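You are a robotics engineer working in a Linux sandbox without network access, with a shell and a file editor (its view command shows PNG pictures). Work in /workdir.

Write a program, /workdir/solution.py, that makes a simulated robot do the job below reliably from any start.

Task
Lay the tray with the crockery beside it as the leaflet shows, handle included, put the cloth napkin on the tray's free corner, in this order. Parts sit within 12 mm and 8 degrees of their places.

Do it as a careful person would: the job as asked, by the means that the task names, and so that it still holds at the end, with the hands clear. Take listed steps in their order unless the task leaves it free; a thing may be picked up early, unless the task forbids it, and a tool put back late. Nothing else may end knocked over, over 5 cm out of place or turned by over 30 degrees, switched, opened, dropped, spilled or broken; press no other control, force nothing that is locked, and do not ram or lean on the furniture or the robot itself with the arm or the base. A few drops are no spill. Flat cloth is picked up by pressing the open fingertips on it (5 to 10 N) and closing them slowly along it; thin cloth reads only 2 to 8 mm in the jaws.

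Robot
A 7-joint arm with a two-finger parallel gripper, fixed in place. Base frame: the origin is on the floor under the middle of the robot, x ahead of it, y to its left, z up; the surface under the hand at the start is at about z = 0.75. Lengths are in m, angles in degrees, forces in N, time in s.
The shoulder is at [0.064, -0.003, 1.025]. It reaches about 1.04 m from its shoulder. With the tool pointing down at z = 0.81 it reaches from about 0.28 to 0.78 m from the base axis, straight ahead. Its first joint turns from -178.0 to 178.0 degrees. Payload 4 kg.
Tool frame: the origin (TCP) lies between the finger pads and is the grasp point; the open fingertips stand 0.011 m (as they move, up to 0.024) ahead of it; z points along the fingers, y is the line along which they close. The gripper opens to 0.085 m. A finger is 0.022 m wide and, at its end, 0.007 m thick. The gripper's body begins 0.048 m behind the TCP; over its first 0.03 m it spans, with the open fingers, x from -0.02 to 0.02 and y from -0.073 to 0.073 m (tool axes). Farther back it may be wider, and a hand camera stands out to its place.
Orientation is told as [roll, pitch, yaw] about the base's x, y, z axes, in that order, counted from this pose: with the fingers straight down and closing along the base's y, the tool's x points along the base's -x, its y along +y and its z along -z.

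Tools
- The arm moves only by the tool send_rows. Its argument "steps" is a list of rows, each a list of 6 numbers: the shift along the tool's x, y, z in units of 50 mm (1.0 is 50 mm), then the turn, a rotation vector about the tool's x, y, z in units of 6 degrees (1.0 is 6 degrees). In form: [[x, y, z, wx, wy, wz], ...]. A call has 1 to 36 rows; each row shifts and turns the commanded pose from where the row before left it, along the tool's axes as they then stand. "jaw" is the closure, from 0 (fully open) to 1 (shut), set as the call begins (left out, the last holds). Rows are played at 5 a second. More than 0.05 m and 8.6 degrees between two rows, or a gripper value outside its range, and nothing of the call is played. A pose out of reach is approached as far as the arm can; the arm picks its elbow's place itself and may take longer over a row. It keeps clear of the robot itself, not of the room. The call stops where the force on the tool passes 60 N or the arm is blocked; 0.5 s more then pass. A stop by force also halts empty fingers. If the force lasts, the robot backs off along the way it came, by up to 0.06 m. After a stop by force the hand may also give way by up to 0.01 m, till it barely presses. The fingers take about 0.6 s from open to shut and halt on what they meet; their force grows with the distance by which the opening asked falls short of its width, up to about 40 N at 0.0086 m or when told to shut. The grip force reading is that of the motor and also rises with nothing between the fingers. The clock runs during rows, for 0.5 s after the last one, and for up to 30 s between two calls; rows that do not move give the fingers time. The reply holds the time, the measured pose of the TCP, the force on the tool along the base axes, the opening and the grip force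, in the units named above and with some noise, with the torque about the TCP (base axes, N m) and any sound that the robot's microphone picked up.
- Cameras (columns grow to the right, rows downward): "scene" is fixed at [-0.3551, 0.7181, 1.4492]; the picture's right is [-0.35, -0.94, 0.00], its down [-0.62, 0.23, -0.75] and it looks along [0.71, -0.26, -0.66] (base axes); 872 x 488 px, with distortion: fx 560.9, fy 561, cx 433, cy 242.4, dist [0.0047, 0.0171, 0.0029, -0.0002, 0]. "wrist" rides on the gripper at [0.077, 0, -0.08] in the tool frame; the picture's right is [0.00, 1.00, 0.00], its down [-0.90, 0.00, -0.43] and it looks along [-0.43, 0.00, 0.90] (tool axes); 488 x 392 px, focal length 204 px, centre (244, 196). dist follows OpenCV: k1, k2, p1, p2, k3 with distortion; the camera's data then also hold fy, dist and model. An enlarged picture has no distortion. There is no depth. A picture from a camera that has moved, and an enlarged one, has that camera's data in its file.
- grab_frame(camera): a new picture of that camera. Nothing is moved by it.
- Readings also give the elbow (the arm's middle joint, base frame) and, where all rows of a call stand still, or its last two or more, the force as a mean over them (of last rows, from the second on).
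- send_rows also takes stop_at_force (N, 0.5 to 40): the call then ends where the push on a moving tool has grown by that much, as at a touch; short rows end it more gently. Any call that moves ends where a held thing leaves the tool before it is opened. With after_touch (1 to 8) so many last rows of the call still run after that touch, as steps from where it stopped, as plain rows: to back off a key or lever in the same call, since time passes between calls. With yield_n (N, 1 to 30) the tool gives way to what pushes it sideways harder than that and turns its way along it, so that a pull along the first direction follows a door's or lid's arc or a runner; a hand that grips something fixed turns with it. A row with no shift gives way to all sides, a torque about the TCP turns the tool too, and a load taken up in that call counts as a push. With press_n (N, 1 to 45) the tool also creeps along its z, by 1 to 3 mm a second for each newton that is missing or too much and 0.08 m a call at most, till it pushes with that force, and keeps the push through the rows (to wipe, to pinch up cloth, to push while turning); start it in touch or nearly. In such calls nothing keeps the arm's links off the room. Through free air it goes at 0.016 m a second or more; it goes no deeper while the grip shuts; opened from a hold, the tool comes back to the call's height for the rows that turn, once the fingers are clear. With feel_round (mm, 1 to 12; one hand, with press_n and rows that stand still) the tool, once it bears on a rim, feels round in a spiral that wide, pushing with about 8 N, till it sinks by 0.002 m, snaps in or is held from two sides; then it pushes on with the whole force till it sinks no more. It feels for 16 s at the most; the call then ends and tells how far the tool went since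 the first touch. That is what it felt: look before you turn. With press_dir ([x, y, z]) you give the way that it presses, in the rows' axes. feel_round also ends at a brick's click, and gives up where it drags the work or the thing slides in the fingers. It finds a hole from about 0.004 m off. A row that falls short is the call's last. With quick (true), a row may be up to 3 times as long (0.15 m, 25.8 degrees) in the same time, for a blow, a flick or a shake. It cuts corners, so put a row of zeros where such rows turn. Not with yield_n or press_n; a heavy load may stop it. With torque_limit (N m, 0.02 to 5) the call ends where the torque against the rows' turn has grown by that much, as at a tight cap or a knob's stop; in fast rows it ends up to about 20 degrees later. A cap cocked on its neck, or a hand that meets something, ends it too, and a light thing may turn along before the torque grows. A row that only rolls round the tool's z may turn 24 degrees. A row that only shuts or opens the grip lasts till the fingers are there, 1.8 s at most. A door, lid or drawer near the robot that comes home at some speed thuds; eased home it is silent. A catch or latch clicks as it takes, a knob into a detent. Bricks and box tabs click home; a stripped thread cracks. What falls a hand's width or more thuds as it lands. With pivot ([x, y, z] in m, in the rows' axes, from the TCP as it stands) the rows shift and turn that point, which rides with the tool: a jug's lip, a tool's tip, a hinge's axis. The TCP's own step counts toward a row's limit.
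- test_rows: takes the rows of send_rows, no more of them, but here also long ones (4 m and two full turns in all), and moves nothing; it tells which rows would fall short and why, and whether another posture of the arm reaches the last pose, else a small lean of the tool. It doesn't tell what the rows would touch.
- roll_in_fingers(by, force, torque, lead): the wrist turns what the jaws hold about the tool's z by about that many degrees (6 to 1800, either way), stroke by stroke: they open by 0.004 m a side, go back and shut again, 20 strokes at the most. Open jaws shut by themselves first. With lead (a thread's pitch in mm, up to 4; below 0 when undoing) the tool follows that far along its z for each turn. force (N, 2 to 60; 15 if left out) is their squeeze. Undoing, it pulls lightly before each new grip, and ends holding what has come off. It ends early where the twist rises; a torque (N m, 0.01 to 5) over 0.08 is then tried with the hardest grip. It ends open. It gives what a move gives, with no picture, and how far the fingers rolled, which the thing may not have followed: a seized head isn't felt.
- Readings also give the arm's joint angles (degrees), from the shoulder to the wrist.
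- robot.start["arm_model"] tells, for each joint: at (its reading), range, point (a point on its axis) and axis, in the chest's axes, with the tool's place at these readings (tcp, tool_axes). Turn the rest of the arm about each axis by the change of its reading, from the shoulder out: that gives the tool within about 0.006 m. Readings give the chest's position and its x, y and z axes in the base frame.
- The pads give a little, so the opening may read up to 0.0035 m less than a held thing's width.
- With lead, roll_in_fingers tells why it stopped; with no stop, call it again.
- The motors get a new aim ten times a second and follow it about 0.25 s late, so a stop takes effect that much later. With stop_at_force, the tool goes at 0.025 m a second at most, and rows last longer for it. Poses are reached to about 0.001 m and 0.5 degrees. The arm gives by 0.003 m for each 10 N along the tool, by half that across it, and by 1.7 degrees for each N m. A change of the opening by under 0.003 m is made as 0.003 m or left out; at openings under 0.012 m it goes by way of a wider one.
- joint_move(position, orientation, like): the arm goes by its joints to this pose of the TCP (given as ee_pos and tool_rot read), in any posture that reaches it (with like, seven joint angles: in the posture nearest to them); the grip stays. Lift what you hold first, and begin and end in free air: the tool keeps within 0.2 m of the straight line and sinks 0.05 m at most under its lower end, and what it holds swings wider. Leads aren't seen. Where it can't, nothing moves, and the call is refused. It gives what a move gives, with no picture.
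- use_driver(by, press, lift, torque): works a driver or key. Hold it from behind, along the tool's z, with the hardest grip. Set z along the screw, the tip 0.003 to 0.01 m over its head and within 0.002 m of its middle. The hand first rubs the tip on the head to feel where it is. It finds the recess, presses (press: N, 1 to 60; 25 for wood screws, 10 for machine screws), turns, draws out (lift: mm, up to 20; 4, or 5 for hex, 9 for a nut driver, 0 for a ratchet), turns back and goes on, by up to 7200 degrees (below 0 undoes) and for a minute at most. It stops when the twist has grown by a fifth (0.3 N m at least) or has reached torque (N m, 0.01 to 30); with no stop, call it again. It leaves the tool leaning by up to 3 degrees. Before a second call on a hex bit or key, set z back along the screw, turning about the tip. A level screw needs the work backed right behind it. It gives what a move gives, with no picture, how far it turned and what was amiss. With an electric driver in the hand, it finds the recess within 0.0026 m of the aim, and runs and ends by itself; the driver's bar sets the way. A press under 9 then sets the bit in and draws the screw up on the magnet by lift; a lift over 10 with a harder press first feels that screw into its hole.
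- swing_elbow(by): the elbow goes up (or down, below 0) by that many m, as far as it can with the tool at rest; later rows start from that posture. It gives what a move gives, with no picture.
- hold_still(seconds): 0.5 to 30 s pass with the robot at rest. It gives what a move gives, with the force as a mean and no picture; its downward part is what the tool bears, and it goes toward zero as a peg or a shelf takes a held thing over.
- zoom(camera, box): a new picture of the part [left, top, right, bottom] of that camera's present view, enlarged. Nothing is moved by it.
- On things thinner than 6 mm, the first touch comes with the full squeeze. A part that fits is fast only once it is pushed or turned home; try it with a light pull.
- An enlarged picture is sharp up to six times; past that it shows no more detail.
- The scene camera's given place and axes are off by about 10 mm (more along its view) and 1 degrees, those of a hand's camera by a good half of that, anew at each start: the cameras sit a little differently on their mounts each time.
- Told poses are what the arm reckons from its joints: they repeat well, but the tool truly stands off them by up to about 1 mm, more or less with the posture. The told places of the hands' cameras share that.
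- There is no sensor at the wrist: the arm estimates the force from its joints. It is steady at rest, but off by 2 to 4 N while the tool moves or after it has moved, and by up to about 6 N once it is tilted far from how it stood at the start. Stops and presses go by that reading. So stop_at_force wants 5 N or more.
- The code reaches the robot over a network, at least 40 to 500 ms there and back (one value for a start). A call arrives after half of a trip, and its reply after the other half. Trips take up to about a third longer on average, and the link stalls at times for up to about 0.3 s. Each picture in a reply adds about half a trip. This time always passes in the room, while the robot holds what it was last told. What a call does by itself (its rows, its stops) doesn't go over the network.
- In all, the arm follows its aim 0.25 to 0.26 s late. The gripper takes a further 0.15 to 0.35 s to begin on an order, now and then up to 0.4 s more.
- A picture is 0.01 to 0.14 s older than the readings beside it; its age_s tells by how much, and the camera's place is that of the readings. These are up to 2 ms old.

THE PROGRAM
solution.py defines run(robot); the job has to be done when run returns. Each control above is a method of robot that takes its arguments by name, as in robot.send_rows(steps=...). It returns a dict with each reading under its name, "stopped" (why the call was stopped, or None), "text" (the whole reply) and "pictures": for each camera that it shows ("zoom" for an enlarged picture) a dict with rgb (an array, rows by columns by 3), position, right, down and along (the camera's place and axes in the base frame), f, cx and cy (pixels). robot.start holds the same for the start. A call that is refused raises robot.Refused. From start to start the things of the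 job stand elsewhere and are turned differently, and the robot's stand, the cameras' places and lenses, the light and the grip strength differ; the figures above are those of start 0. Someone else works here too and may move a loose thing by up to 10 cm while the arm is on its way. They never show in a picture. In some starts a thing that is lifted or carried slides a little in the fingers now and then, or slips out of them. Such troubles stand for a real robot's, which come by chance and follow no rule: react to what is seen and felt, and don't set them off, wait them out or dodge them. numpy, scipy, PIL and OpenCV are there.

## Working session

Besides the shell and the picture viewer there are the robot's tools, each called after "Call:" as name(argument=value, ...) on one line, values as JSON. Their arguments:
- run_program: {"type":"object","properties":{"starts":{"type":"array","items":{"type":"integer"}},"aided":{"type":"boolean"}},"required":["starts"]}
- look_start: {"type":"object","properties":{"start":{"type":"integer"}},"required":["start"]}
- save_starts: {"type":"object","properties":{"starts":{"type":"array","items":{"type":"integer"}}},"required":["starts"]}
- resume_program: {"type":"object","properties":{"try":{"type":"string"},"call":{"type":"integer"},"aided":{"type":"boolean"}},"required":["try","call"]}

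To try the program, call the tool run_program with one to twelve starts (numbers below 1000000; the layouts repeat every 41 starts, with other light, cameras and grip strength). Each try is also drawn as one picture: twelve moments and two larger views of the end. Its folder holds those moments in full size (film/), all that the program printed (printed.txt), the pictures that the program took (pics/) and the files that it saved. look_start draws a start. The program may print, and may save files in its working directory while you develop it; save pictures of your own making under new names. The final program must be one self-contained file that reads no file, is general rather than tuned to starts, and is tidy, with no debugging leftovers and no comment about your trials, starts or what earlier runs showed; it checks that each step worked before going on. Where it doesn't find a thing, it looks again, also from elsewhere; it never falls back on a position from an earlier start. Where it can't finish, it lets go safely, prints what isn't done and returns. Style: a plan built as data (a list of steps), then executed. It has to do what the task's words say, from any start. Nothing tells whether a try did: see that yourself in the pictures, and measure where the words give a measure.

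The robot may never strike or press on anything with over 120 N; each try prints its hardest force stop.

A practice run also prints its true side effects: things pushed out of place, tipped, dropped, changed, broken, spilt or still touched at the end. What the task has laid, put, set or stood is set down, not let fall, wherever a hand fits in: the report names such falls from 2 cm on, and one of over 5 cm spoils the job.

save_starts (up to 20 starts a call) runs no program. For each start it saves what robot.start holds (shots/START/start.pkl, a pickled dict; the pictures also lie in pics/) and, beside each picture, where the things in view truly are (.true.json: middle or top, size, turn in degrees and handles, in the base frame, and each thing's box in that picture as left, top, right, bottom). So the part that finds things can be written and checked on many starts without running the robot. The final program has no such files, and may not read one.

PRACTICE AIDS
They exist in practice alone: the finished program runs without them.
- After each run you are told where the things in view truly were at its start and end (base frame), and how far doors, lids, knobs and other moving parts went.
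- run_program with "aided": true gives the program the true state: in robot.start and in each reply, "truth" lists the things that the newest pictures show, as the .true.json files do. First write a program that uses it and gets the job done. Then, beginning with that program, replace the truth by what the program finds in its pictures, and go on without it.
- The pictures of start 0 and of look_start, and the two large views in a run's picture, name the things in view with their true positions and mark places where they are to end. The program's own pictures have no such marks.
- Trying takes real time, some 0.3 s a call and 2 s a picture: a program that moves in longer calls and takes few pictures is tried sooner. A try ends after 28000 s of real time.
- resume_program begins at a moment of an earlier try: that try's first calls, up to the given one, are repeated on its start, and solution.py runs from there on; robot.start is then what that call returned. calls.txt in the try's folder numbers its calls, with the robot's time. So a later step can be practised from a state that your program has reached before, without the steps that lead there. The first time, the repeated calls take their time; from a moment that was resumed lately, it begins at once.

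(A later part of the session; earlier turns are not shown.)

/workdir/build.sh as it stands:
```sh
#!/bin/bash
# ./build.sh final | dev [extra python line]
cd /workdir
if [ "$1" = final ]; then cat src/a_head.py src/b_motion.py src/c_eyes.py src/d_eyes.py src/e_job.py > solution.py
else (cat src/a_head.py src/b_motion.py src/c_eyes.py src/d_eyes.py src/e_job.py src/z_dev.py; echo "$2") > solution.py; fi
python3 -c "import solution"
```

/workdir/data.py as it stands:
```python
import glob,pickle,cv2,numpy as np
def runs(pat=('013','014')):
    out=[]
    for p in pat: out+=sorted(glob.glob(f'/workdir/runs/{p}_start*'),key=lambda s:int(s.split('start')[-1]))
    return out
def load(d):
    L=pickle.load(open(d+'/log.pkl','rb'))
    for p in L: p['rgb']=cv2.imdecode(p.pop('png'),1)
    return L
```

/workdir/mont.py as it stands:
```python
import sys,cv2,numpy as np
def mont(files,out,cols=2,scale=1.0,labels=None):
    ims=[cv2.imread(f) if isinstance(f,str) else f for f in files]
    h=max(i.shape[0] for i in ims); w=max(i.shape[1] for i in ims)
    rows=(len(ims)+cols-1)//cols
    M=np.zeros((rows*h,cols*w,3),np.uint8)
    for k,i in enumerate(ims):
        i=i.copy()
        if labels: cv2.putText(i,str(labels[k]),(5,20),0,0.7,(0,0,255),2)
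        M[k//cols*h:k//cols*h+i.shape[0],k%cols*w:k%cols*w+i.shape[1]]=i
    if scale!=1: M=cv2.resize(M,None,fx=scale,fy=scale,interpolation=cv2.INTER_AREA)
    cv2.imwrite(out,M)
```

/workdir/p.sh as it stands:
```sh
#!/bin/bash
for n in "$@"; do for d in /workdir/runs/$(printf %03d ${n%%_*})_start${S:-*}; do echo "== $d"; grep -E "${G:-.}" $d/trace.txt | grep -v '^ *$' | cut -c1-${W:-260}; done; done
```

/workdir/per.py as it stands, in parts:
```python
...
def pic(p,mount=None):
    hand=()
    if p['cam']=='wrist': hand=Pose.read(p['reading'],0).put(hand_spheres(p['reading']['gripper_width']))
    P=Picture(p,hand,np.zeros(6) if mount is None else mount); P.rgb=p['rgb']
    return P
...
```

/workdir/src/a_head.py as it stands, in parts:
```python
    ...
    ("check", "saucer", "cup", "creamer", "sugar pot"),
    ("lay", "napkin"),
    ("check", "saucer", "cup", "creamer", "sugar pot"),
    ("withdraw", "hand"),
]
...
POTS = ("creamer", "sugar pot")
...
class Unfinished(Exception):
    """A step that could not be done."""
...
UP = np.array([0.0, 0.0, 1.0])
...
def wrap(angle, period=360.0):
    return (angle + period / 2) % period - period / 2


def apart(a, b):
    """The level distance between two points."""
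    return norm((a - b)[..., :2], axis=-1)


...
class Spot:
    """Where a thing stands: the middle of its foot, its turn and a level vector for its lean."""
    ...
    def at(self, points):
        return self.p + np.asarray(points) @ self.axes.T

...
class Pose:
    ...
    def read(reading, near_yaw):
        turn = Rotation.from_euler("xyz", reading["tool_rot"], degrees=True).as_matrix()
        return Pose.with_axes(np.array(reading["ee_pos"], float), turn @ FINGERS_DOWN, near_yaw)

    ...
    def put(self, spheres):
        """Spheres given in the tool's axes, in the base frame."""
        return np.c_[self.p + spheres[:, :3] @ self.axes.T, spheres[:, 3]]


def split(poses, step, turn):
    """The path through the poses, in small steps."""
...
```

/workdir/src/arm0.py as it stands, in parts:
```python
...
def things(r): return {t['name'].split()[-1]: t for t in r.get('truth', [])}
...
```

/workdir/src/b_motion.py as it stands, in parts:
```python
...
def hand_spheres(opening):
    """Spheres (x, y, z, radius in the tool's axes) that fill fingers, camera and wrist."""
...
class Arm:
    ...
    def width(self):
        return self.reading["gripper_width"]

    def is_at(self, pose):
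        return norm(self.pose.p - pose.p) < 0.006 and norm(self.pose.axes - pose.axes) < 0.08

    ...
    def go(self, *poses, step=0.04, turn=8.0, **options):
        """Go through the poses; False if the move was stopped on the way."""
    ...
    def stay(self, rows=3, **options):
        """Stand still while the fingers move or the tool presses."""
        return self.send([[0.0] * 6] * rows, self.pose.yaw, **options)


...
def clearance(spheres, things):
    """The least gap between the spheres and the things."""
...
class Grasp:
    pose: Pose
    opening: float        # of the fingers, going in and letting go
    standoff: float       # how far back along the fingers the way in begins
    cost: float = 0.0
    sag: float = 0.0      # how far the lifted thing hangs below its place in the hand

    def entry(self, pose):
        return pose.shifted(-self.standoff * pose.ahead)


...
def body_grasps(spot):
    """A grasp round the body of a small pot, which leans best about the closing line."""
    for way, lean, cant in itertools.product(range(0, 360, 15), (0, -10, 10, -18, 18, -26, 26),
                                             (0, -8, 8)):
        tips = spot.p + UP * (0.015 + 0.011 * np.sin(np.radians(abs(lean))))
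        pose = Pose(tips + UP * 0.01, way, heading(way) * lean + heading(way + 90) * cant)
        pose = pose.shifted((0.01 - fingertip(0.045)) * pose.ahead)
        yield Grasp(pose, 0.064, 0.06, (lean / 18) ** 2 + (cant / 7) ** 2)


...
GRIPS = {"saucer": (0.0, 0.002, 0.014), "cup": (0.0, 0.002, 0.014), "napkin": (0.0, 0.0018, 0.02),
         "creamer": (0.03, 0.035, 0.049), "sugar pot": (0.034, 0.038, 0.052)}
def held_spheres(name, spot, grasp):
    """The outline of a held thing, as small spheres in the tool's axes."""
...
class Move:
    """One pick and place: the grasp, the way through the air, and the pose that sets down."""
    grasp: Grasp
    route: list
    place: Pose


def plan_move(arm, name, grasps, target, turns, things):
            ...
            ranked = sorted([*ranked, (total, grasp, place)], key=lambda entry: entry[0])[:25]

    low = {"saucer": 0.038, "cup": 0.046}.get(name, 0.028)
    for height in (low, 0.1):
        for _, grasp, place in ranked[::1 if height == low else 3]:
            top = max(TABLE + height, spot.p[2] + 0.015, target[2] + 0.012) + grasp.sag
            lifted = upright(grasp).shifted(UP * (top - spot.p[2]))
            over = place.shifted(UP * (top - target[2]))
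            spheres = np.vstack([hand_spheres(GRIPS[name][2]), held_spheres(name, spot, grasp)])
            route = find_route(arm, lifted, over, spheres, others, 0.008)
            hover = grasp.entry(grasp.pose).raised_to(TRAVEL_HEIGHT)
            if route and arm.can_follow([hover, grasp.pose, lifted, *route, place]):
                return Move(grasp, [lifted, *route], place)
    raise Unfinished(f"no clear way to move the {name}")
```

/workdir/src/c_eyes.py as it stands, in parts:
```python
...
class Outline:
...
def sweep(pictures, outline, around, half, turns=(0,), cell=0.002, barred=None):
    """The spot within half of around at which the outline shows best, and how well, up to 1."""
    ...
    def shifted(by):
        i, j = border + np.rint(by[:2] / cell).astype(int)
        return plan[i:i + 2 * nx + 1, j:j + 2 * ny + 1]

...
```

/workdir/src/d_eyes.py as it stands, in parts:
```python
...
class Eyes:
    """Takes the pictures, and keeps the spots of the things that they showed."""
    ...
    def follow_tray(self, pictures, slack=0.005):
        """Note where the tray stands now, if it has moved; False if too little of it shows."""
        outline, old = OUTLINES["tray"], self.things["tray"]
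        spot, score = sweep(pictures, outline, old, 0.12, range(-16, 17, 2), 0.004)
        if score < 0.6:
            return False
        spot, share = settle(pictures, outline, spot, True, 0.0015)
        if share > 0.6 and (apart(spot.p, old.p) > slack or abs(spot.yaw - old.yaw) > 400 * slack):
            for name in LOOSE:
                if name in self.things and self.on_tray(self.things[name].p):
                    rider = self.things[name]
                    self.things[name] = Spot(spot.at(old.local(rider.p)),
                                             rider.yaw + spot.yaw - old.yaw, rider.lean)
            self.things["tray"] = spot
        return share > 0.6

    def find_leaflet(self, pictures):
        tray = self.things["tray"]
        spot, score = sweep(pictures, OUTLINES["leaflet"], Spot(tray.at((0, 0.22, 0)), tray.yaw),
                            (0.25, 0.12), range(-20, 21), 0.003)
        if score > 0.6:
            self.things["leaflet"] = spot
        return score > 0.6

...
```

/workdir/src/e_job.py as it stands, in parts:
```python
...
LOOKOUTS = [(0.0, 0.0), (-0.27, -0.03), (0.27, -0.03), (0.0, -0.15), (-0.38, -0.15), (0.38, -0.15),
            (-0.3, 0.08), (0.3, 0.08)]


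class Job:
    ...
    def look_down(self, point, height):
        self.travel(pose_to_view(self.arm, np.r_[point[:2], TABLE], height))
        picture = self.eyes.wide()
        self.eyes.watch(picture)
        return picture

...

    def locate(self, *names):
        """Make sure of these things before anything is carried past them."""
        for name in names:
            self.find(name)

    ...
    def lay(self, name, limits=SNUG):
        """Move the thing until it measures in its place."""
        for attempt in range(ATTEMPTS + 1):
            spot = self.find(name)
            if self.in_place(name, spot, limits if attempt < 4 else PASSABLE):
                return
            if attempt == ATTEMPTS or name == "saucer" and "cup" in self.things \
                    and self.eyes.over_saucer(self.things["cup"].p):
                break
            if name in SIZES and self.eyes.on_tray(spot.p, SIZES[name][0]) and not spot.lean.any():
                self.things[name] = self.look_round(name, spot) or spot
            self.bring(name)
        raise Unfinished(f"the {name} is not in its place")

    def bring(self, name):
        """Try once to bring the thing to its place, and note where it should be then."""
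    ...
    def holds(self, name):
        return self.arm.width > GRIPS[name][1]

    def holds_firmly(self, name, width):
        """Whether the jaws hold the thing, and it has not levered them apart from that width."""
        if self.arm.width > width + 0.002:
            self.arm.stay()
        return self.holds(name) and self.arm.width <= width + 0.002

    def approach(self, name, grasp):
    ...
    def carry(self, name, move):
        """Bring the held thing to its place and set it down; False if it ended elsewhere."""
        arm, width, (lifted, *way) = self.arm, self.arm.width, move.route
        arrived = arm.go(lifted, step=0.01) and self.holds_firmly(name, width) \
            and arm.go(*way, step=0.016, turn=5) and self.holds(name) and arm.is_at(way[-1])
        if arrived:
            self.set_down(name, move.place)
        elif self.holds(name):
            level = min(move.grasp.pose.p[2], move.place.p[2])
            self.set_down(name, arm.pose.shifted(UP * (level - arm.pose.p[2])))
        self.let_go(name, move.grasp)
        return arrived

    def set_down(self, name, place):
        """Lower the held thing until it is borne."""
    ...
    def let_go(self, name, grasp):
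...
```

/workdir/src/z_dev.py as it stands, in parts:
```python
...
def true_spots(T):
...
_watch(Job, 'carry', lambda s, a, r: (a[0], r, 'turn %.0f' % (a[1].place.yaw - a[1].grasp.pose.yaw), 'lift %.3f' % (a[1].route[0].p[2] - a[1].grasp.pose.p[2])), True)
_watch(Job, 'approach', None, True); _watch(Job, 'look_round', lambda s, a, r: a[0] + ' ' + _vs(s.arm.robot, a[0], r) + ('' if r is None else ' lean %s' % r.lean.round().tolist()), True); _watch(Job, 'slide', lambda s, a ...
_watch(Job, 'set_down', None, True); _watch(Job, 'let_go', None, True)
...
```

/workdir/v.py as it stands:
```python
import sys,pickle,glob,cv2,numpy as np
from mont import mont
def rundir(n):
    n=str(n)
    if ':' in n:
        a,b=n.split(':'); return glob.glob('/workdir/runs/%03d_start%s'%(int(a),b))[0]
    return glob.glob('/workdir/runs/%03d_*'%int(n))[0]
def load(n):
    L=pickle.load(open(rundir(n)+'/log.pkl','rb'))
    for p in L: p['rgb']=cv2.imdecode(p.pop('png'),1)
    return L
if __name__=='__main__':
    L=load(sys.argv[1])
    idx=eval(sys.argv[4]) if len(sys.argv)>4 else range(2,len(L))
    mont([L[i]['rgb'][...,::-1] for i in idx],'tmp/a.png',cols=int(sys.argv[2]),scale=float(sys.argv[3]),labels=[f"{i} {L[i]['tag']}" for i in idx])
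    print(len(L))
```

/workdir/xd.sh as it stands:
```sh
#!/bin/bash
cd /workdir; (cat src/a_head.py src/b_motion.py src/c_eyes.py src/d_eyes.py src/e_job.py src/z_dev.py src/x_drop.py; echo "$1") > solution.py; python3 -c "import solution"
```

Call:
run_program(starts=[14,8,13], aided=true)

```text
start 14: the program ran to its end; ended at 304 s after 216 calls; force stops 0; side effects: none; picture: runs/024_start14/film.png
truly, at the start (base frame, m): saucer middle [0.744, 0.294, 0.761], turned -25.0 degrees; coffee cup middle [0.349, 0.636, 0.784], turned 53.0 degrees; steel creamer middle [0.219, 0.573, 0.777], turned -24.0 degrees; small sugar pot middle [0.594, 0.161, 0.778], turned -31.0 degrees; cloth napkin middle [0.473, 0.322, 0.752], its own corners [[0.395, 0.33, 0.751], [0.401, 0.316, 0.753], [0.403, 0.322, 0.753], [0.4, 0.325, 0.755]], 28% lying open; tray's free corner top [0.591, 0.402, 0.754], turned -44.0 degrees
truly, at the end (base frame, m): saucer middle [0.744, 0.294, 0.761], turned -25.0 degrees; coffee cup middle [0.349, 0.636, 0.784], turned 53.0 degrees; steel creamer middle [0.219, 0.572, 0.777], turned -36.0 degrees; small sugar pot middle [0.684, 0.455, 0.782], turned -30.0 degrees; cloth napkin middle [0.473, 0.322, 0.752], its own corners [[0.395, 0.33, 0.751], [0.401, 0.316, 0.753], [0.403, 0.322, 0.753], [0.4, 0.325, 0.755]], 28% lying open; tray's free corner top [0.591, 0.402, 0.754], turned -44.0 degrees; wooden tray middle [0.556, 0.483, 0.757], turned -44.0 degrees; leaflet middle [0.693, 0.672, 0.883], turned -46.0 degrees; orange jar shelf middle [0.602, 0.416, 0.448], turned 45.0 degrees; red jar shelf middle [0.665, 0.354, 0.448], turned 45.0 degrees; purple jar shelf middle [0.727, 0.292, 0.448], turned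 45.0 degrees; stepped side middle [0.783, 0.235, 0.495], turned -45.0 degrees
0 creamer end tilt 0 t 70.1
0 sugar pot leg 0 of 9 call 58 [-13.   7.  41.] tilt 0 z 0.778 w 0.0343 stopped in row 3: the held thing left the tool; the commanded pose is now the measured one
0 sugar pot end tilt 0 t 90.9
1 creamer end tilt 0 t 129.9
1 sugar pot end tilt 0 t 165.1
2 creamer leg 7 of 12 call 138 [-32.   3.  34.] tilt 0 z 0.781 w 0.0304 stopped in row 3: the held thing left the tool; the commanded pose is now the measured one
2 creamer end tilt 0 t 198.6
2 sugar pot end tilt 0 t 231.6
3 creamer end tilt 0 t 267.7
3 sugar pot end tilt 0 t 303.5

start 8: the program ran to its end; ended at 345 s after 225 calls; force stops 0; side effects: none; picture: runs/024_start8/film.png
truly, at the start (base frame, m): saucer middle [0.551, 0.384, 0.761], turned -46.0 degrees; coffee cup middle [0.118, 0.733, 0.784], turned 175.0 degrees; steel creamer middle [0.014, 0.645, 0.777], turned -42.0 degrees; small sugar pot middle [0.363, 0.243, 0.778], turned -69.0 degrees; cloth napkin middle [0.261, 0.393, 0.752], its own corners [[0.183, 0.401, 0.751], [0.189, 0.387, 0.753], [0.191, 0.392, 0.753], [0.188, 0.396, 0.755]], 28% lying open; tray's free corner top [0.379, 0.472, 0.754], turned -44.0 degrees
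truly, at the end (base frame, m): saucer middle [0.551, 0.384, 0.761], turned -46.0 degrees; coffee cup middle [0.118, 0.733, 0.784], turned 175.0 degrees; steel creamer middle [0.015, 0.645, 0.777], turned -47.0 degrees; small sugar pot middle [0.364, 0.244, 0.778], turned -69.0 degrees; cloth napkin middle [0.261, 0.393, 0.752], its own corners [[0.183, 0.401, 0.751], [0.189, 0.387, 0.753], [0.191, 0.392, 0.753], [0.188, 0.396, 0.755]], 28% lying open; tray's free corner top [0.379, 0.472, 0.754], turned -44.0 degrees; wooden tray middle [0.343, 0.554, 0.757], turned -44.0 degrees
0 creamer end tilt 0 t 78.4
0 sugar pot end tilt 0 t 116.7
1 creamer leg 5 of 11 call 90 [1. 0. 4.] tilt 0 z 0.816 w 0.0404 None
1 creamer end tilt 0 t 162.0
1 sugar pot end tilt 0 t 200.0
2 creamer leg 6 of 11 call 148 [-7. -5. 41.] tilt 0 z 0.781 w 0.0304 stopped in row 3: the held thing left the tool; the commanded pose is now the measured one
2 creamer end tilt 0 t 234.3
2 sugar pot end tilt 0 t 269.9
3 creamer end tilt 0 t 307.1
3 sugar pot end tilt 0 t 345.3

start 13: the program ran to its end; ended at 361 s after 227 calls; force stops 0; side effects: none; picture: runs/024_start13/film.png
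truly, at the start (base frame, m): saucer middle [0.683, 0.302, 0.761], turned 129.0 degrees; coffee cup middle [0.281, 0.704, 0.784], turned 86.0 degrees; steel creamer middle [0.149, 0.553, 0.777], turned -53.0 degrees; small sugar pot middle [0.502, 0.209, 0.778], turned -61.0 degrees; cloth napkin middle [0.403, 0.322, 0.752], its own corners [[0.324, 0.33, 0.751], [0.331, 0.316, 0.753], [0.332, 0.322, 0.753], [0.33, 0.325, 0.755]], 28% lying open; tray's free corner top [0.52, 0.401, 0.754], turned -44.0 degrees; wooden tray middle [0.485, 0.483, 0.757], turned -44.0 degrees
truly, at the end (base frame, m): saucer middle [0.683, 0.302, 0.761], turned 129.0 degrees; coffee cup middle [0.281, 0.704, 0.784], turned 86.0 degrees; steel creamer middle [0.149, 0.552, 0.777], turned 80.0 degrees; small sugar pot middle [0.502, 0.209, 0.778], turned -60.0 degrees; cloth napkin middle [0.403, 0.322, 0.752], its own corners [[0.324, 0.33, 0.751], [0.331, 0.316, 0.753], [0.332, 0.322, 0.753], [0.33, 0.325, 0.755]], 28% lying open; tray's free corner top [0.52, 0.401, 0.754], turned -44.0 degrees; wooden tray middle [0.485, 0.483, 0.757], turned -44.0 degrees; leaflet middle [0.72, 0.594, 0.883], turned -41.0 degrees
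0 creamer leg 7 of 11 call 38 [-7.  0. 40.] tilt 0 z 0.781 w 0.0367 None
0 creamer end tilt 0 t 74.1
0 sugar pot end tilt 0 t 112.7
1 creamer leg 8 of 9 call 90 [37.  2. 39.] tilt 0 z 0.777 w 0.0304 stopped in row 3: the held thing left the tool; the commanded pose is now the measured one
1 creamer end tilt 0 t 150.3
1 sugar pot end tilt 0 t 189.2
2 creamer end tilt 0 t 234.2
2 sugar pot end tilt 0 t 275.5
3 creamer end tilt 0 t 320.7
3 sugar pot end tilt 0 t 360.6
```

```bash
cd /workdir && python3 - <<'E'
import re
def sub(path, old, new):
    s=open(path).read(); assert s.count(old)==1,(path,old,s.count(old)); open(path,'w').write(s.replace(old,new))
B='src/b_motion.py'; J='src/e_job.py'; D='src/d_eyes.py'
sub(B,'''    sag: float = 0.0      # how far the lifted thing hangs below its place in the hand
''','''    sag: float = 0.0      # how far the lifted thing may hang below its place in the hand
''')
sub(B,'''        tips = spot.p + UP * (0.015 + 0.011 * np.sin(np.radians(abs(lean))))''','''        tips = spot.p + UP * (0.017 + 0.011 * np.sin(np.radians(abs(lean))))''')
sub(B,'''        yield Grasp(pose, 0.064, 0.06, (lean / 18) ** 2 + (cant / 7) ** 2)''','''        yield Grasp(pose, 0.064, 0.06, (lean / 18) ** 2 + (cant / 7) ** 2, 0.016)''')
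sub(B,'''    """One pick and place: the grasp, the way through the air, and the pose that sets down."""
    grasp: Grasp
    route: list
    place: Pose
''','''    """One pick and place."""
    grasp: Grasp
    route: list           # the poses through the air
    place: Pose           # the pose that sets the thing down
    load: np.ndarray      # the held thing, as spheres in the tool's axes
''')
sub(B,'''            spheres = np.vstack([hand_spheres(GRIPS[name][2]), held_spheres(name, spot, grasp)])
''','''            load = held_spheres(name, spot, grasp)
            spheres = np.vstack([hand_spheres(GRIPS[name][2]), load])
''')
sub(B,'return Move(grasp, [lifted, *route], place)','return Move(grasp, [lifted, *route], place, load)')
sub(J,'''    def holds_firmly(self, name, width):
        """Whether the jaws hold the thing, and it has not levered them apart from that width."""
        if self.arm.width > width + 0.002:
            self.arm.stay()
        return self.holds(name) and self.arm.width <= width + 0.002
''','''    def has_shifted(self, name, width):
        """Whether the held thing has levered the jaws apart, or a pot has slid down to its neck."""
        change = self.arm.width - width
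        return change > 0.002 or name in POTS and change < -0.0015
''')
sub(J,'''        arm, width, (lifted, *way) = self.arm, self.arm.width, move.route
        arrived = arm.go(lifted, step=0.01) and self.holds_firmly(name, width) \\
            and arm.go(*way, step=0.016, turn=5) and self.holds(name) and arm.is_at(way[-1])
        if arrived:
            self.set_down(name, move.place)
        elif self.holds(name):
            level = min(move.grasp.pose.p[2], move.place.p[2])
            self.set_down(name, arm.pose.shifted(UP * (level - arm.pose.p[2])))
        self.let_go(name, move.grasp)
        return arrived
''','''        arm, width, level = self.arm, self.arm.width, min(move.grasp.pose.p[2], move.place.p[2])
        others = {other: spot for other, spot in self.things.items() if other != name}
        spheres = np.vstack([hand_spheres(move.grasp.opening), move.load])
        place = move.place
        for leg, stop in enumerate(split(move.route, LEG, 30)):
            going = arm.go(stop, step=0.016 if leg else 0.01, turn=5) and self.holds(name)
            below = arm.pose.shifted(UP * (level - arm.pose.p[2]))
            if not (going and arm.is_at(stop)) \\
                    or self.has_shifted(name, width) and clearance(below.put(spheres), others) > 0:
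                place = below
                break
        if self.holds(name):
            self.set_down(name, place)
        self.let_go(name, move.grasp)
        return place is move.place
''')
sub(J,'''            (-0.3, 0.08), (0.3, 0.08)]
''','''            (-0.3, 0.08), (0.3, 0.08)]
LEG = 0.048                       # how far a thing is carried between two checks of the grip
''')
sub(D,'''        spot, score = sweep(pictures, outline, old, 0.12, range(-16, 17, 2), 0.004)''','''        spot, score = sweep(pictures, outline, old, 0.16, range(-46, 47, 2), 0.004)''')
E
grep -E "carry (saucer|cup|napkin)|pick (saucer|cup|napkin)" runs/023_start{40,8,5,22,31}/trace.txt | grep -v true | awk '{ for(i=1;i<=NF;i++) if($i=="w") w=$(i+1); k=$1; sub(/:.*/,"",k); if(k!=p) printf "\n%s ",k; p=k; printf "%s%s:%s ", substr($2,1,1),substr($3,1,1),w }' | cut -c1-400; ls t*.py | tr '\n' ' '; cat t35.py
```

```text
runs/023_start40/trace.txt ps:0.0204 ps:0.0059 cs:0.0039 cs:0.0039 pc:0.0328 pc:0.0073 cc:0.0073 cc:0.0067 pc:0.0316 pc:0.0064 cc:0.0064 cc:0.0064 pn:0.0753 pn:0.0756 pn:0.0599 pn:0.0448 pn:0.0297 pn:0.014 pn:0.0045 cn:0.0039 cn:0.0039 
runs/023_start8/trace.txt ps:0.02 ps:0.0056 cs:0.004 cs:0.004 pc:0.0324 pc:0.006 cc:0.006 cc:0.006 pn:0.0756 pn:0.076 pn:0.0612 pn:0.0448 pn:0.0296 pn:0.0144 pn:0.0064 cn:0.006 cn:0.006 
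runs/023_start5/trace.txt ps:0.0202 ps:0.0061 cs:0.0043 cs:0.0043 pc:0.0317 pc:0.0065 cc:0.0065 cc:0.0065 pn:0.0756 pn:0.076 pn:0.0605 pn:0.0454 pn:0.0299 pn:0.0148 pn:0.0047 cn:0.0043 cn:0.0043 
runs/023_start22/trace.txt ps:0.0201 ps:0.0054 cs:0.0037 cs:0.0037 pc:0.0323 pc:0.0065 cc:0.0065 cc:0.0065 pc:0.0316 pc:0.0065 cc:0.0065 cc:0.0065 pn:0.0755 pn:0.0762 pn:0.0592 pn:0.0439 pn:0.0286 pn:0.0139 pn:0.0037 cn:0.0037 cn:0.0037 
runs/023_start31/trace.txt ps:0.0203 ps:0.0063 cs:0.0046 cs:0.0046 pc:0.0325 pc:0.0066 cc:0.0066 cc:0.0066 pn:0.0752 pn:0.0759 pn:0.0605 pn:0.0416 pn:0.029 pn:0.0119 pn:0.0049 cn:0.0046 cn:0.0046 
t1.py t10.py t11.py t12.py t13.py t14.py t15.py t16.py t17.py t18.py t19.py t2.py t20.py t3.py t30.py t31.py t32.py t33.py t34.py t35.py t36.py t37.py t4.py t5.py t6.py t7.py t8.py tr.py from per import *
import glob,os
res={}
for d in sorted(glob.glob('runs/0*')):
    if int(d[5:8])<int(sys.argv[1]) or int(d[5:8]) in (18,19) or not os.path.exists(d+'/log.pkl'): continue
    L=pickle.load(open(d+'/log.pkl','rb')); last={}
    for i,p in enumerate(L):
        if p['cam']!='wrist' or 'napkin' not in p['truth'] or 'napkin' not in (p['things'] or {}): continue
        name=p['tag'].split(' ',1)[-1]; entry=p['tag'].split()[0] in ('pick','approach')
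        if not (name=='napkin' and p['zoom'] or entry and name in ('napkin','cup')): continue
        e=Eyes(None,None); e.things={k:Spot(*v) for k,v in p['things'].items()}; T=true_spots(p['truth'])
        t=p['truth'][name.split()[-1]]; key=(name,entry,tuple(t['centre']))
        if key in last: continue
        last[key]=1
        def P(q): q['rgb']=cv2.imdecode(q['png'],1); return pic(q,q['seat'])
        if entry:
            e.wide=lambda: P(p); off=apart(e.things[name].p,T[name].p)*1000; r=bool(e.still_there(name))
            if r!=(off<15): print(d[5:],i,'ENTRY',name,'off %.0f'%off,r,t.get('lies_open'),t.get('tilt'))
            res.setdefault('entry '+name,[]).append(r==(off<15)); continue
        rough=e.search([P(L[i-1])],'napkin'); Z=P(p)
        if rough is None: print(d[5:],i,'no rough',t['lies_open']); continue
        share=settle([Z],OUTLINES['napkin'],rough,True,0.004)[1]; s=e.measure([Z],'napkin',rough)
        er=999 if s is None else apart(s.p,np.array(t['centre']))*1000
        res.setdefault('err',[]).append(er)
        if er>4 or share<0.85: print(d[5:],i,t['lies_open'],'share %.2f rough %.0f err %.1f'%(share,apart(rough.p,np.array(t['centre']))*1000,er))
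for k,v in res.items(): print(k,len(v),np.mean(v).round(2))
```

```bash
cd /workdir && ./build.sh dev && cat per.py | head -30 && cat > t38.py <<'E'
from per import *
import glob,os,time
from multiprocessing import Pool
def one(d):
    L=pickle.load(open(d+'/log.pkl','rb')); out=[]
    for i,p in enumerate(L):
        if p['cam']!='wrist' or p['zoom'] or not p['things'] or 'leaflet' not in p['things'] or p['tag'].split()[0] not in ('find','look_round'): continue
        e=Eyes(None,None); e.things={k:Spot(*v) for k,v in p['things'].items()}; T=true_spots(p['truth'])
        if 'tray' not in T: continue
        p['rgb']=cv2.imdecode(p['png'],1); P=pic(p,p['seat']); t=time.process_time(); r=e.follow_tray([P]); t=time.process_time()-t
        s=e.things['tray']; out.append((d[5:],i,bool(r),apart(s.p,T['tray'].p)*1000,abs(wrap(s.yaw-T['tray'].yaw)),t))
    return out
ds=[d for d in sorted(glob.glob('runs/02[0-4]*')) if os.path.exists(d+'/log.pkl')]
R=sum(Pool(4).map(one,ds),[])
print(len(R),np.mean([r[2] for r in R]),np.mean([r[5] for r in R]))
for r in R:
    if r[3]>5 or r[4]>2: print(r[0],r[1],r[2],'%.0f %.1f'%r[3:5])
E
nproc; timeout 560 python3 t38.py | tail -40
```

```text
import numpy as np,cv2,time,pickle,sys
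src=''.join(open('/workdir/src/'+f).read() for f in ('a_head.py','b_motion.py','c_eyes.py','d_eyes.py'))
z=open('/workdir/src/z_dev.py').read()
src+=z[:z.index('class Proxy')]
exec(src)
import data
from mont import mont
def pic(p,mount=None):
    hand=()
    if p['cam']=='wrist': hand=Pose.read(p['reading'],0).put(hand_spheres(p['reading']['gripper_width']))
    P=Picture(p,hand,np.zeros(6) if mount is None else mount); P.rgb=p['rgb']
    return P
def draw(P,items,im=None):
    if im is None:
        im=np.ascontiguousarray(P.rgb[...,::-1]).copy(); m=np.isnan(P.logs[...,0]); im[m]=im[m]//2+np.uint8([0,60,0])
    for o,s in items:
        for u in P.project(s.at(o.points)):
            if np.isfinite(u).all() and abs(u).max()<3000: cv2.circle(im,tuple(np.rint(u).astype(int).tolist()),1,(0,0,255),-1)
    return im
def err(s,t,per=360): return '%5.1f %5.1f %5.1f'%(*((s.p-t.p)[:2]*1000),wrap(s.yaw-t.yaw,per))
2
539 0.6753246753246753 0.15257785760853432
021_start5 12 True 6 0.3
021_start5 15 True 6 0.3
021_start5 18 False 6 0.3
021_start5 21 False 6 0.3
022_start11 68 False 10 0.8
022_start11 71 False 10 0.8
022_start11 74 False 10 0.8
022_start11 77 False 10 0.8
022_start11 80 False 10 0.8
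022_start11 83 False 5 2.8
022_start11 86 False 5 2.8
022_start11 89 False 9 3.8
022_start11 92 False 9 3.8
022_start40 91 False 22 11.0
022_start40 94 False 22 11.0
022_start40 96 False 22 11.0
022_start40 99 False 22 11.0
023_start14 27 False 130 44.2
023_start14 28 False 130 44.2
023_start14 30 False 130 44.2
023_start14 32 False 130 44.2
023_start14 37 False 130 44.2
023_start14 38 False 130 44.2
023_start14 46 False 130 44.2
023_start14 54 False 130 44.2
023_start14 55 False 130 44.2
023_start14 63 False 130 44.2
023_start14 72 False 130 44.2
023_start14 73 False 130 44.2
023_start14 81 False 130 44.2
023_start14 89 False 130 44.2
023_start14 90 False 130 44.2
023_start14 91 False 130 44.2
023_start14 93 False 130 44.2
```

```bash
cd /workdir && python3 - <<'E'
def sub(path, old, new):
    s=open(path).read(); assert s.count(old)==1,(path,old,s.count(old)); open(path,'w').write(s.replace(old,new))
A='src/a_head.py'; B='src/b_motion.py'; J='src/e_job.py'; D='src/d_eyes.py'
sub(A,'''    ("lay", "napkin"),
    ("check", "saucer", "cup", "creamer", "sugar pot"),
''','''    ("lay", "napkin"),
    ("check", "saucer", "cup", "creamer", "sugar pot", "napkin"),
''')
sub(J,'''    def locate(self, *names):''','''    def look_over_tray(self):
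        """Make sure where the tray and the leaflet stand, since handling may shift them."""
        for x in (0, -0.1, 0.1):
            picture = self.look_down(self.things["tray"].at((x, -0.06, 0)), 0.38)
            if self.eyes.follow_tray([picture], 0.003):
                self.eyes.find_leaflet([picture])
                return
        raise Unfinished("the tray is no longer to be seen")

    def locate(self, *names):''')
sub(J,'''            self.bring(name)
''','''            self.bring(name)
            self.look_over_tray()
''')
E
sed -i "s/^_watch(Job, 'approach', None, True);/_watch(Job, 'look_over_tray', lambda s, a, r: 'tray ' + _vs(s.arm.robot, 'tray', s.things['tray']) + ' leaflet ' + _vs(s.arm.robot, 'leaflet', s.things['leaflet']))\n_watch(Job, 'approach', None, True);/" src/z_dev.py && ./build.sh dev; cat t20.py
```

```text
from per import *
import glob,json
class R:
    def test_rows(s,**k): return {}
for st in range(41):
    r=R(); r.start=pickle.load(open(f'shots/{st}/start.pkl','rb')); arm=Arm(r)
    J=json.load(open(glob.glob(f'shots/{st}/pics/*scene.true.json')[0])); J=J if isinstance(J,list) else J.get('things',J)
    T=true_spots({t['name'].split()[-1]:t for t in J}); tray=T['tray']
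    for n,(x,y,w) in LEAFLET.items(): T[n]=Spot(tray.at((x,y,TRAY_FLOOR+WELL*(n=='cup'))),tray.yaw+(w or 0))
    nap=T['napkin']; tg=tray.at((0.083,-0.032,TRAY_FLOOR))
    arm.pose=pose_to_view(arm,nap.p,0.25)
    m=plan_move(arm,'napkin',napkin_grasps(nap),tg,[(wrap(tray.yaw-nap.yaw,90),0)],T)
    others={k:v for k,v in T.items() if k!='napkin'}
    g={k:round(1000*clearance(m.place.put(hand_spheres(0.078)),{k:v})) for k,v in others.items()}
    print(st,round(wrap(m.place.yaw-tray.yaw)),g,'lift %.3f'%(m.route[0].p[2]-m.grasp.pose.p[2]),'strain %.1f'%arm.strain(m.place))
```

Call:
run_program(starts=[14,13,8], aided=true)

```text
start 14: the program ran to its end; ended at 328 s after 216 calls; force stops 0; side effects: none; picture: runs/025_start14/film.png
truly, at the start (base frame, m): saucer middle [0.744, 0.294, 0.761], turned -25.0 degrees; coffee cup middle [0.349, 0.636, 0.784], turned 53.0 degrees; steel creamer middle [0.219, 0.573, 0.777], turned -24.0 degrees; small sugar pot middle [0.594, 0.161, 0.778], turned -31.0 degrees; cloth napkin middle [0.473, 0.322, 0.752], its own corners [[0.395, 0.33, 0.751], [0.401, 0.316, 0.753], [0.403, 0.322, 0.753], [0.4, 0.325, 0.755]], 28% lying open; tray's free corner top [0.591, 0.402, 0.754], turned -44.0 degrees
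truly, at the end (base frame, m): saucer middle [0.517, 0.521, 0.765], turned 5.0 degrees; coffee cup middle [0.523, 0.508, 0.796], turned -65.0 degrees; steel creamer middle [0.646, 0.494, 0.781], turned -44.0 degrees; small sugar pot middle [0.685, 0.458, 0.782], turned -19.0 degrees; cloth napkin middle [0.593, 0.402, 0.758], its own corners [[0.515, 0.404, 0.755], [0.522, 0.394, 0.76], [0.524, 0.401, 0.761], [0.523, 0.407, 0.762]], 27% lying open; tray's free corner top [0.591, 0.402, 0.754], turned -44.0 degrees; wooden tray middle [0.556, 0.483, 0.757], turned -44.0 degrees; leaflet middle [0.693, 0.672, 0.883], turned -46.0 degrees
The tray is laid and the napkin lies on its free corner.

start 13: the program ran to its end; ended at 461 s after 313 calls; force stops 0; side effects: none; picture: runs/025_start13/film.png
truly, at the start (base frame, m): saucer middle [0.683, 0.302, 0.761], turned 129.0 degrees; coffee cup middle [0.281, 0.704, 0.784], turned 86.0 degrees; steel creamer middle [0.149, 0.553, 0.777], turned -53.0 degrees; small sugar pot middle [0.502, 0.209, 0.778], turned -61.0 degrees; cloth napkin middle [0.403, 0.322, 0.752], its own corners [[0.324, 0.33, 0.751], [0.331, 0.316, 0.753], [0.332, 0.322, 0.753], [0.33, 0.325, 0.755]], 28% lying open; tray's free corner top [0.52, 0.401, 0.754], turned -44.0 degrees; wooden tray middle [0.485, 0.483, 0.757], turned -44.0 degrees
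truly, at the end (base frame, m): saucer middle [0.445, 0.524, 0.765], turned 156.0 degrees; coffee cup middle [0.451, 0.511, 0.796], turned -62.0 degrees; steel creamer middle [0.574, 0.494, 0.781], turned -44.0 degrees; small sugar pot middle [0.582, 0.319, 0.772], turned -60.0 degrees; cloth napkin middle [0.403, 0.322, 0.752], its own corners [[0.324, 0.33, 0.751], [0.331, 0.316, 0.753], [0.332, 0.322, 0.753], [0.33, 0.325, 0.755]], 28% lying open; tray's free corner top [0.52, 0.402, 0.754], turned -44.0 degrees; wooden tray middle [0.485, 0.483, 0.757], turned -44.0 degrees; leaflet middle [0.72, 0.594, 0.883], turned -41.0 degrees
Stopped: the sugar pot was not found standing on the table or the tray.
Not done: lay sugar pot; check saucer, cup, creamer, sugar pot; lay napkin; check saucer, cup, creamer, sugar pot, napkin; withdraw hand

start 8: the program ran to its end; ended at 302 s after 191 calls; force stops 0; side effects: none; picture: runs/025_start8/film.png
truly, at the start (base frame, m): saucer middle [0.551, 0.384, 0.761], turned -46.0 degrees; coffee cup middle [0.118, 0.733, 0.784], turned 175.0 degrees; steel creamer middle [0.014, 0.645, 0.777], turned -42.0 degrees; small sugar pot middle [0.363, 0.243, 0.778], turned -69.0 degrees; cloth napkin middle [0.261, 0.393, 0.752], its own corners [[0.183, 0.401, 0.751], [0.189, 0.387, 0.753], [0.191, 0.392, 0.753], [0.188, 0.396, 0.755]], 28% lying open; tray's free corner top [0.379, 0.472, 0.754], turned -44.0 degrees
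truly, at the end (base frame, m): saucer middle [0.304, 0.594, 0.765], turned -45.0 degrees; coffee cup middle [0.308, 0.584, 0.796], turned -67.0 degrees; steel creamer middle [0.434, 0.564, 0.781], turned -46.0 degrees; small sugar pot middle [0.472, 0.526, 0.782], turned -69.0 degrees; cloth napkin middle [0.377, 0.466, 0.758], its own corners [[0.298, 0.469, 0.755], [0.306, 0.457, 0.757], [0.308, 0.463, 0.757], [0.307, 0.469, 0.759]], 27% lying open; tray's free corner top [0.379, 0.472, 0.754], turned -44.0 degrees; wooden tray middle [0.343, 0.554, 0.757], turned -44.0 degrees
The tray is laid and the napkin lies on its free corner.
```

```bash
cd /workdir && S=13 W=200 G="pot" ./p.sh 25 | grep -v WATCH | sed -n 1,60p
```

```text
== /workdir/runs/025_start13
   sugar pot [0.4986, 0.2155, 0.75] -44.2 err 7.3 mm -0.0 deg
8 find sugar pot t=29 n=16 [0.4408, 0.1849, 0.909] F [-0.5, 0.7, 1.7] w 0.0852 g 0.1 q [19, 20, -8, 111, 3, 40, -2]  
FIND sugar pot [0.501, 0.2088, 0.75] -44.2 err 1.0 mm -0.0 deg off 270.5 mm 0.0 deg tray [0.485, 0.4827, 0.75] -44.2 err 0.3 mm -0.2 deg
159 find sugar pot t=278 n=8 [0.442, 0.1797, 0.9093] F [0.0, 1.8, 1.1] w 0.0852 g 0.0 q [5, 21, -25, 110, 13, 41, -12]  
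FIND sugar pot [0.5009, 0.2089, 0.75] -44.2 err 1.1 mm -0.0 deg off 270.4 mm 0.0 deg tray [0.485, 0.4827, 0.75] -44.2 err 0.3 mm -0.2 deg
163 approach sugar pot t=283 n=6 [0.4888, 0.2128, 0.8895] F [-1.1, 0.0, 2.1] w 0.0643 g 0.1 q [25, 28, -7, 101, 16, 44, -57]  
164 approach sugar pot t=284 n=2 [0.4886, 0.212, 0.8495] F [-1.1, 0.3, 2.2] w 0.0643 g 0.2 q [26, 32, -6, 103, 17, 38, -59]  
STILL_THERE ('sugar pot', True)
166 pick sugar pot t=288 n=12 [0.4987, 0.2095, 0.7906] F [-0.6, 0.4, 3.5] w 0.0643 g 0.0 q [27, 39, -3, 105, 19, 29, -61]  
167 pick sugar pot t=290 n=4 [0.4991, 0.2092, 0.7909] F [-0.7, 0.3, 3.7] w 0.0449 g 20.2 q [27, 39, -3, 105, 19, 29, -61]  
PICK ('sugar pot', True, 'lean', [10.0, -3.0, 0.0], 'cost 0.3')
168 carry sugar pot t=292 n=5 [0.4985, 0.2096, 0.8352] F [-0.5, 0.6, 0.4] w 0.0449 g 20.4 q [25, 34, -5, 103, 17, 36, -58]  
     true pot [0.502, 0.208, 0.778] -> [0.502, 0.209, 0.822] yaw -61.0 -> -61.0 tilt 0 @ carry sugar pot
169 carry sugar pot t=294 n=3 [0.518, 0.2513, 0.8346] F [-0.7, -0.4, 0.5] w 0.0449 g 21.0 q [29, 38, -6, 95, 18, 41, -62]  
     true pot [0.502, 0.209, 0.822] -> [0.521, 0.25, 0.822] yaw -61.0 -> -62.0 tilt 1 @ carry sugar pot
170 carry sugar pot t=295 n=3 [0.536, 0.2911, 0.8359] F [-1.9, -0.2, 1.3] w 0.0449 g 0.1 q [31, 42, -6, 87, 17, 46, -63]  
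     true pot [0.521, 0.25, 0.822] -> [0.539, 0.29, 0.802] yaw -62.0 -> -60.0 tilt 8 @ carry sugar pot
171 carry sugar pot t=296 n=3 [0.537, 0.2953, 0.8354] F [-1.2, -0.9, 1.0] w 0.0343 g 0.1 q [31, 42, -6, 86, 17, 46, -63] STOP stopped in row 1: the held thing left the tool; the commande 
     true pot [0.539, 0.29, 0.802] -> [0.582, 0.319, 0.772] yaw -60.0 -> -60.0 tilt 87 @ carry sugar pot
172 let_go sugar pot t=298 n=4 [0.5372, 0.2952, 0.8355] F [-1.1, 0.2, 0.9] w 0.0643 g 0.0 q [31, 42, -6, 86, 17, 46, -63]  
173 let_go sugar pot t=300 n=7 [0.5264, 0.2986, 0.8949] F [-0.8, 0.8, 0.1] w 0.0643 g 0.1 q [32, 37, -7, 84, 15, 53, -61]  
CARRY ('sugar pot', False, 'turn 0', 'lift 0.044')
174 let_go sugar pot t=304 n=10 [0.4012, 0.3901, 1.0401] F [-0.2, 0.4, 0.9] w 0.0852 g 0.1 q [30, 26, -29, 77, 14, 71, -10]  
176 find sugar pot t=307 n=6 [0.4832, 0.2602, 0.9095] F [0.2, 1.1, 0.6] w 0.0852 g 0.1 q [15, 30, -23, 96, 16, 48, -13]  
178 find sugar pot t=309 n=2 [0.5159, 0.2802, 0.9103] F [0.2, 0.2, 0.2] w 0.0852 g 0.0 q [17, 34, -22, 88, 16, 51, -12]  
181 look_round sugar pot t=312 n=2 [0.5175, 0.283, 0.9404] F [-1.4, 0.9, 0.6] w 0.0852 g 0.1 q [17, 32, -23, 85, 15, 56, -11]  
184 look_round sugar pot t=314 n=2 [0.5424, 0.2346, 0.94] F [-0.4, 1.0, 0.8] w 0.0852 g 0.1 q [12, 32, -21, 85, 14, 56, -10]  
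187 look_round sugar pot t=318 n=4 [0.4922, 0.3299, 0.9395] F [-0.9, 1.3, 0.3] w 0.0852 g 0.0 q [22, 33, -23, 84, 16, 57, -12]  
LOOK_ROUND sugar pot None
190 look_round sugar pot t=320 n=2 [0.5172, 0.2828, 0.9104] F [-0.1, 0.4, 0.9] w 0.0852 g 0.0 q [18, 34, -21, 88, 16, 52, -11]  
193 look_round sugar pot t=323 n=2 [0.5174, 0.2822, 0.9399] F [-1.0, 0.3, 0.3] w 0.0852 g 0.0 q [17, 32, -22, 85, 14, 56, -10]  
196 look_round sugar pot t=326 n=2 [0.543, 0.2352, 0.94] F [-0.5, 0.5, 1.5] w 0.0852 g 0.2 q [12, 32, -20, 86, 13, 55, -10]  
199 look_round sugar pot t=329 n=4 [0.4911, 0.3296, 0.9394] F [0.7, 0.6, 0.1] w 0.0852 g 0.0 q [22, 33, -24, 84, 16, 57, -12]  
LOOK_ROUND sugar pot None
202 look_round sugar pot t=332 n=4 [0.4428, 0.4334, 0.9099] F [0.3, 0.8, -0.4] w 0.0852 g 0.0 q [33, 40, -25, 78, 20, 57, -14]  
204 look_round sugar pot t=335 n=4 [0.5138, 0.2939, 0.9109] F [-0.4, 0.3, 0.8] w 0.0852 g 0.0 q [18, 34, -22, 87, 16, 52, -12]  
207 look_round sugar pot t=338 n=2 [0.5183, 0.2828, 0.9405] F [0.0, 0.6, -0.1] w 0.0852 g 0.1 q [17, 32, -22, 85, 15, 57, -11]  
210 look_round sugar pot t=340 n=2 [0.5424, 0.2354, 0.9395] F [-0.5, 1.4, 1.1] w 0.0852 g 0.1 q [12, 32, -20, 86, 13, 56, -10]  
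213 look_round sugar pot t=343 n=4 [0.4919, 0.3296, 0.9408] F [-0.7, -0.5, 0.9] w 0.0852 g 0.0 q [22, 33, -24, 84, 16, 57, -12]  
LOOK_ROUND sugar pot None
216 look_round sugar pot t=346 n=2 [0.5166, 0.2822, 0.9093] F [-0.9, 0.5, 0.6] w 0.0852 g 0.0 q [17, 34, -22, 88, 16, 51, -11]  
219 look_round sugar pot t=349 n=2 [0.5182, 0.2818, 0.9406] F [-1.2, 0.4, 0.2] w 0.0852 g 0.0 q [17, 32, -22, 85, 15, 57, -11]  
222 look_round sugar pot t=352 n=2 [0.5427, 0.2352, 0.9394] F [0.0, 0.8, 0.9] w 0.0852 g 0.0 q [12, 32, -21, 85, 13, 56, -10]  
225 look_round sugar pot t=355 n=4 [0.4919, 0.3301, 0.9398] F [-0.9, 0.6, 0.3] w 0.0852 g 0.2 q [22, 33, -23, 84, 16, 57, -12]  
LOOK_ROUND sugar pot None
228 look_round sugar pot t=360 n=10 [0.2499, 0.586, 0.911] F [-0.9, 0.6, 1.3] w 0.0852 g 0.1 q [56, 45, -30, 69, 24, 62, -15]  
230 look_round sugar pot t=364 n=14 [0.5982, 0.2453, 0.9108] F [-1.2, 0.9, 0.8] w 0.0852 g 0.0 q [13, 40, -19, 75, 15, 58, -10]  
232 look_round sugar pot t=367 n=4 [0.5241, 0.279, 0.9105] F [0.2, 0.3, 0.5] w 0.0852 g 0.1 q [16, 35, -22, 87, 17, 52, -13]  
235 look_round sugar pot t=370 n=2 [0.5181, 0.2814, 0.9394] F [-1.1, 0.7, 1.3] w 0.0852 g 0.2 q [16, 32, -23, 85, 16, 56, -12]  
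238 look_round sugar pot t=372 n=2 [0.5444, 0.2343, 0.9403] F [-0.9, 1.4, -0.4] w 0.0852 g 0.0 q [11, 32, -22, 85, 14, 56, -10]  
241 look_round sugar pot t=376 n=4 [0.4931, 0.3285, 0.9384] F [0.1, 0.4, 0.0] w 0.0852 g 0.1 q [22, 33, -24, 84, 17, 57, -13]  
LOOK_ROUND sugar pot None
244 look_round sugar pot t=378 n=2 [0.5193, 0.281, 0.9109] F [-1.4, 1.0, 0.3] w 0.0852 g 0.0 q [16, 34, -22, 87, 16, 52, -11]  
247 look_round sugar pot t=381 n=2 [0.5179, 0.2811, 0.9399] F [0.0, -0.1, 0.1] w 0.0852 g 0.1 q [17, 32, -22, 85, 15, 56, -11]  
250 look_round sugar pot t=384 n=2 [0.5454, 0.2343, 0.9401] F [-0.6, 1.2, -0.2] w 0.0852 g 0.1 q [12, 32, -21, 85, 14, 56, -10]  
253 look_round sugar pot t=387 n=4 [0.4927, 0.3286, 0.9396] F [-0.8, -0.3, 1.2] w 0.0852 g 0.0 q [21, 33, -25, 84, 17, 57, -13]  
LOOK_ROUND sugar pot None
256 look_round sugar pot t=390 n=4 [0.338, 0.3241, 0.9104] F [0.0, 0.6, -0.4] w 0.0852 g 0.0 q [26, 23, -30, 109, 17, 43, -15]  
258 look_round sugar pot t=394 n=10 [0.1044, 0.5755, 0.9097] F [-0.2, 0.0, 0.2] w 0.0852 g 0.1 q [65, 42, -36, 78, 28, 59, -20]  
```

View /workdir/runs/025_start13/film.png

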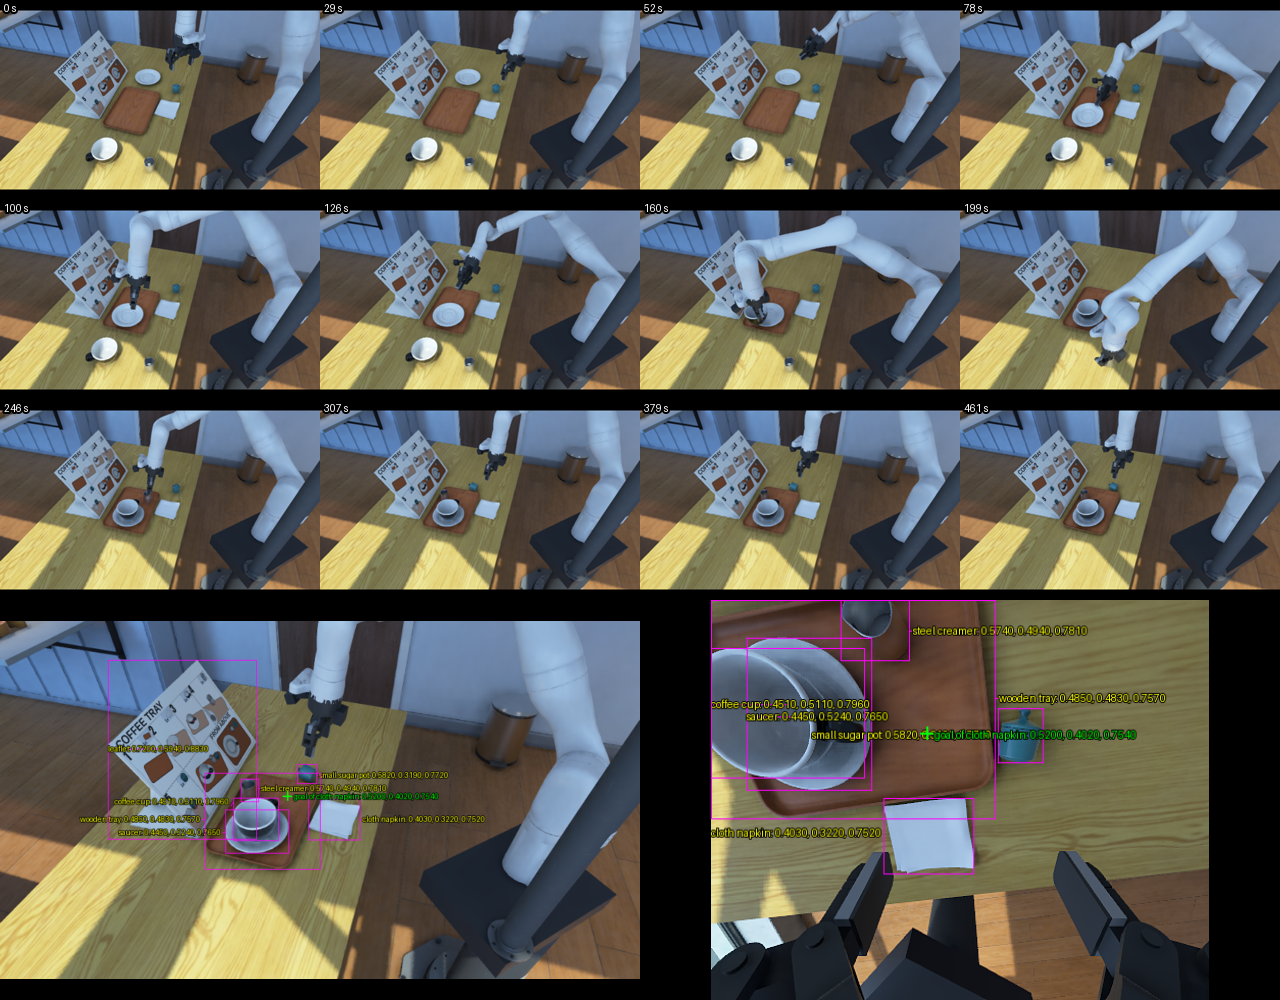

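```bash
cd /workdir && python3 - <<'E'
from v import *
ims=[];lab=[]
for r in ('24:14','24:8','24:13'):
    L=load(r); c=[p for p in L if p['tag'].startswith('carry')]
    for p in c[1:20:3][:4]:
        ims.append(p['rgb'][...,::-1]); lab.append(r+p['tag'][5:])
mont(ims,'tmp/a.png',cols=4,scale=0.75,labels=lab)
E
```

```text
(no output)
```

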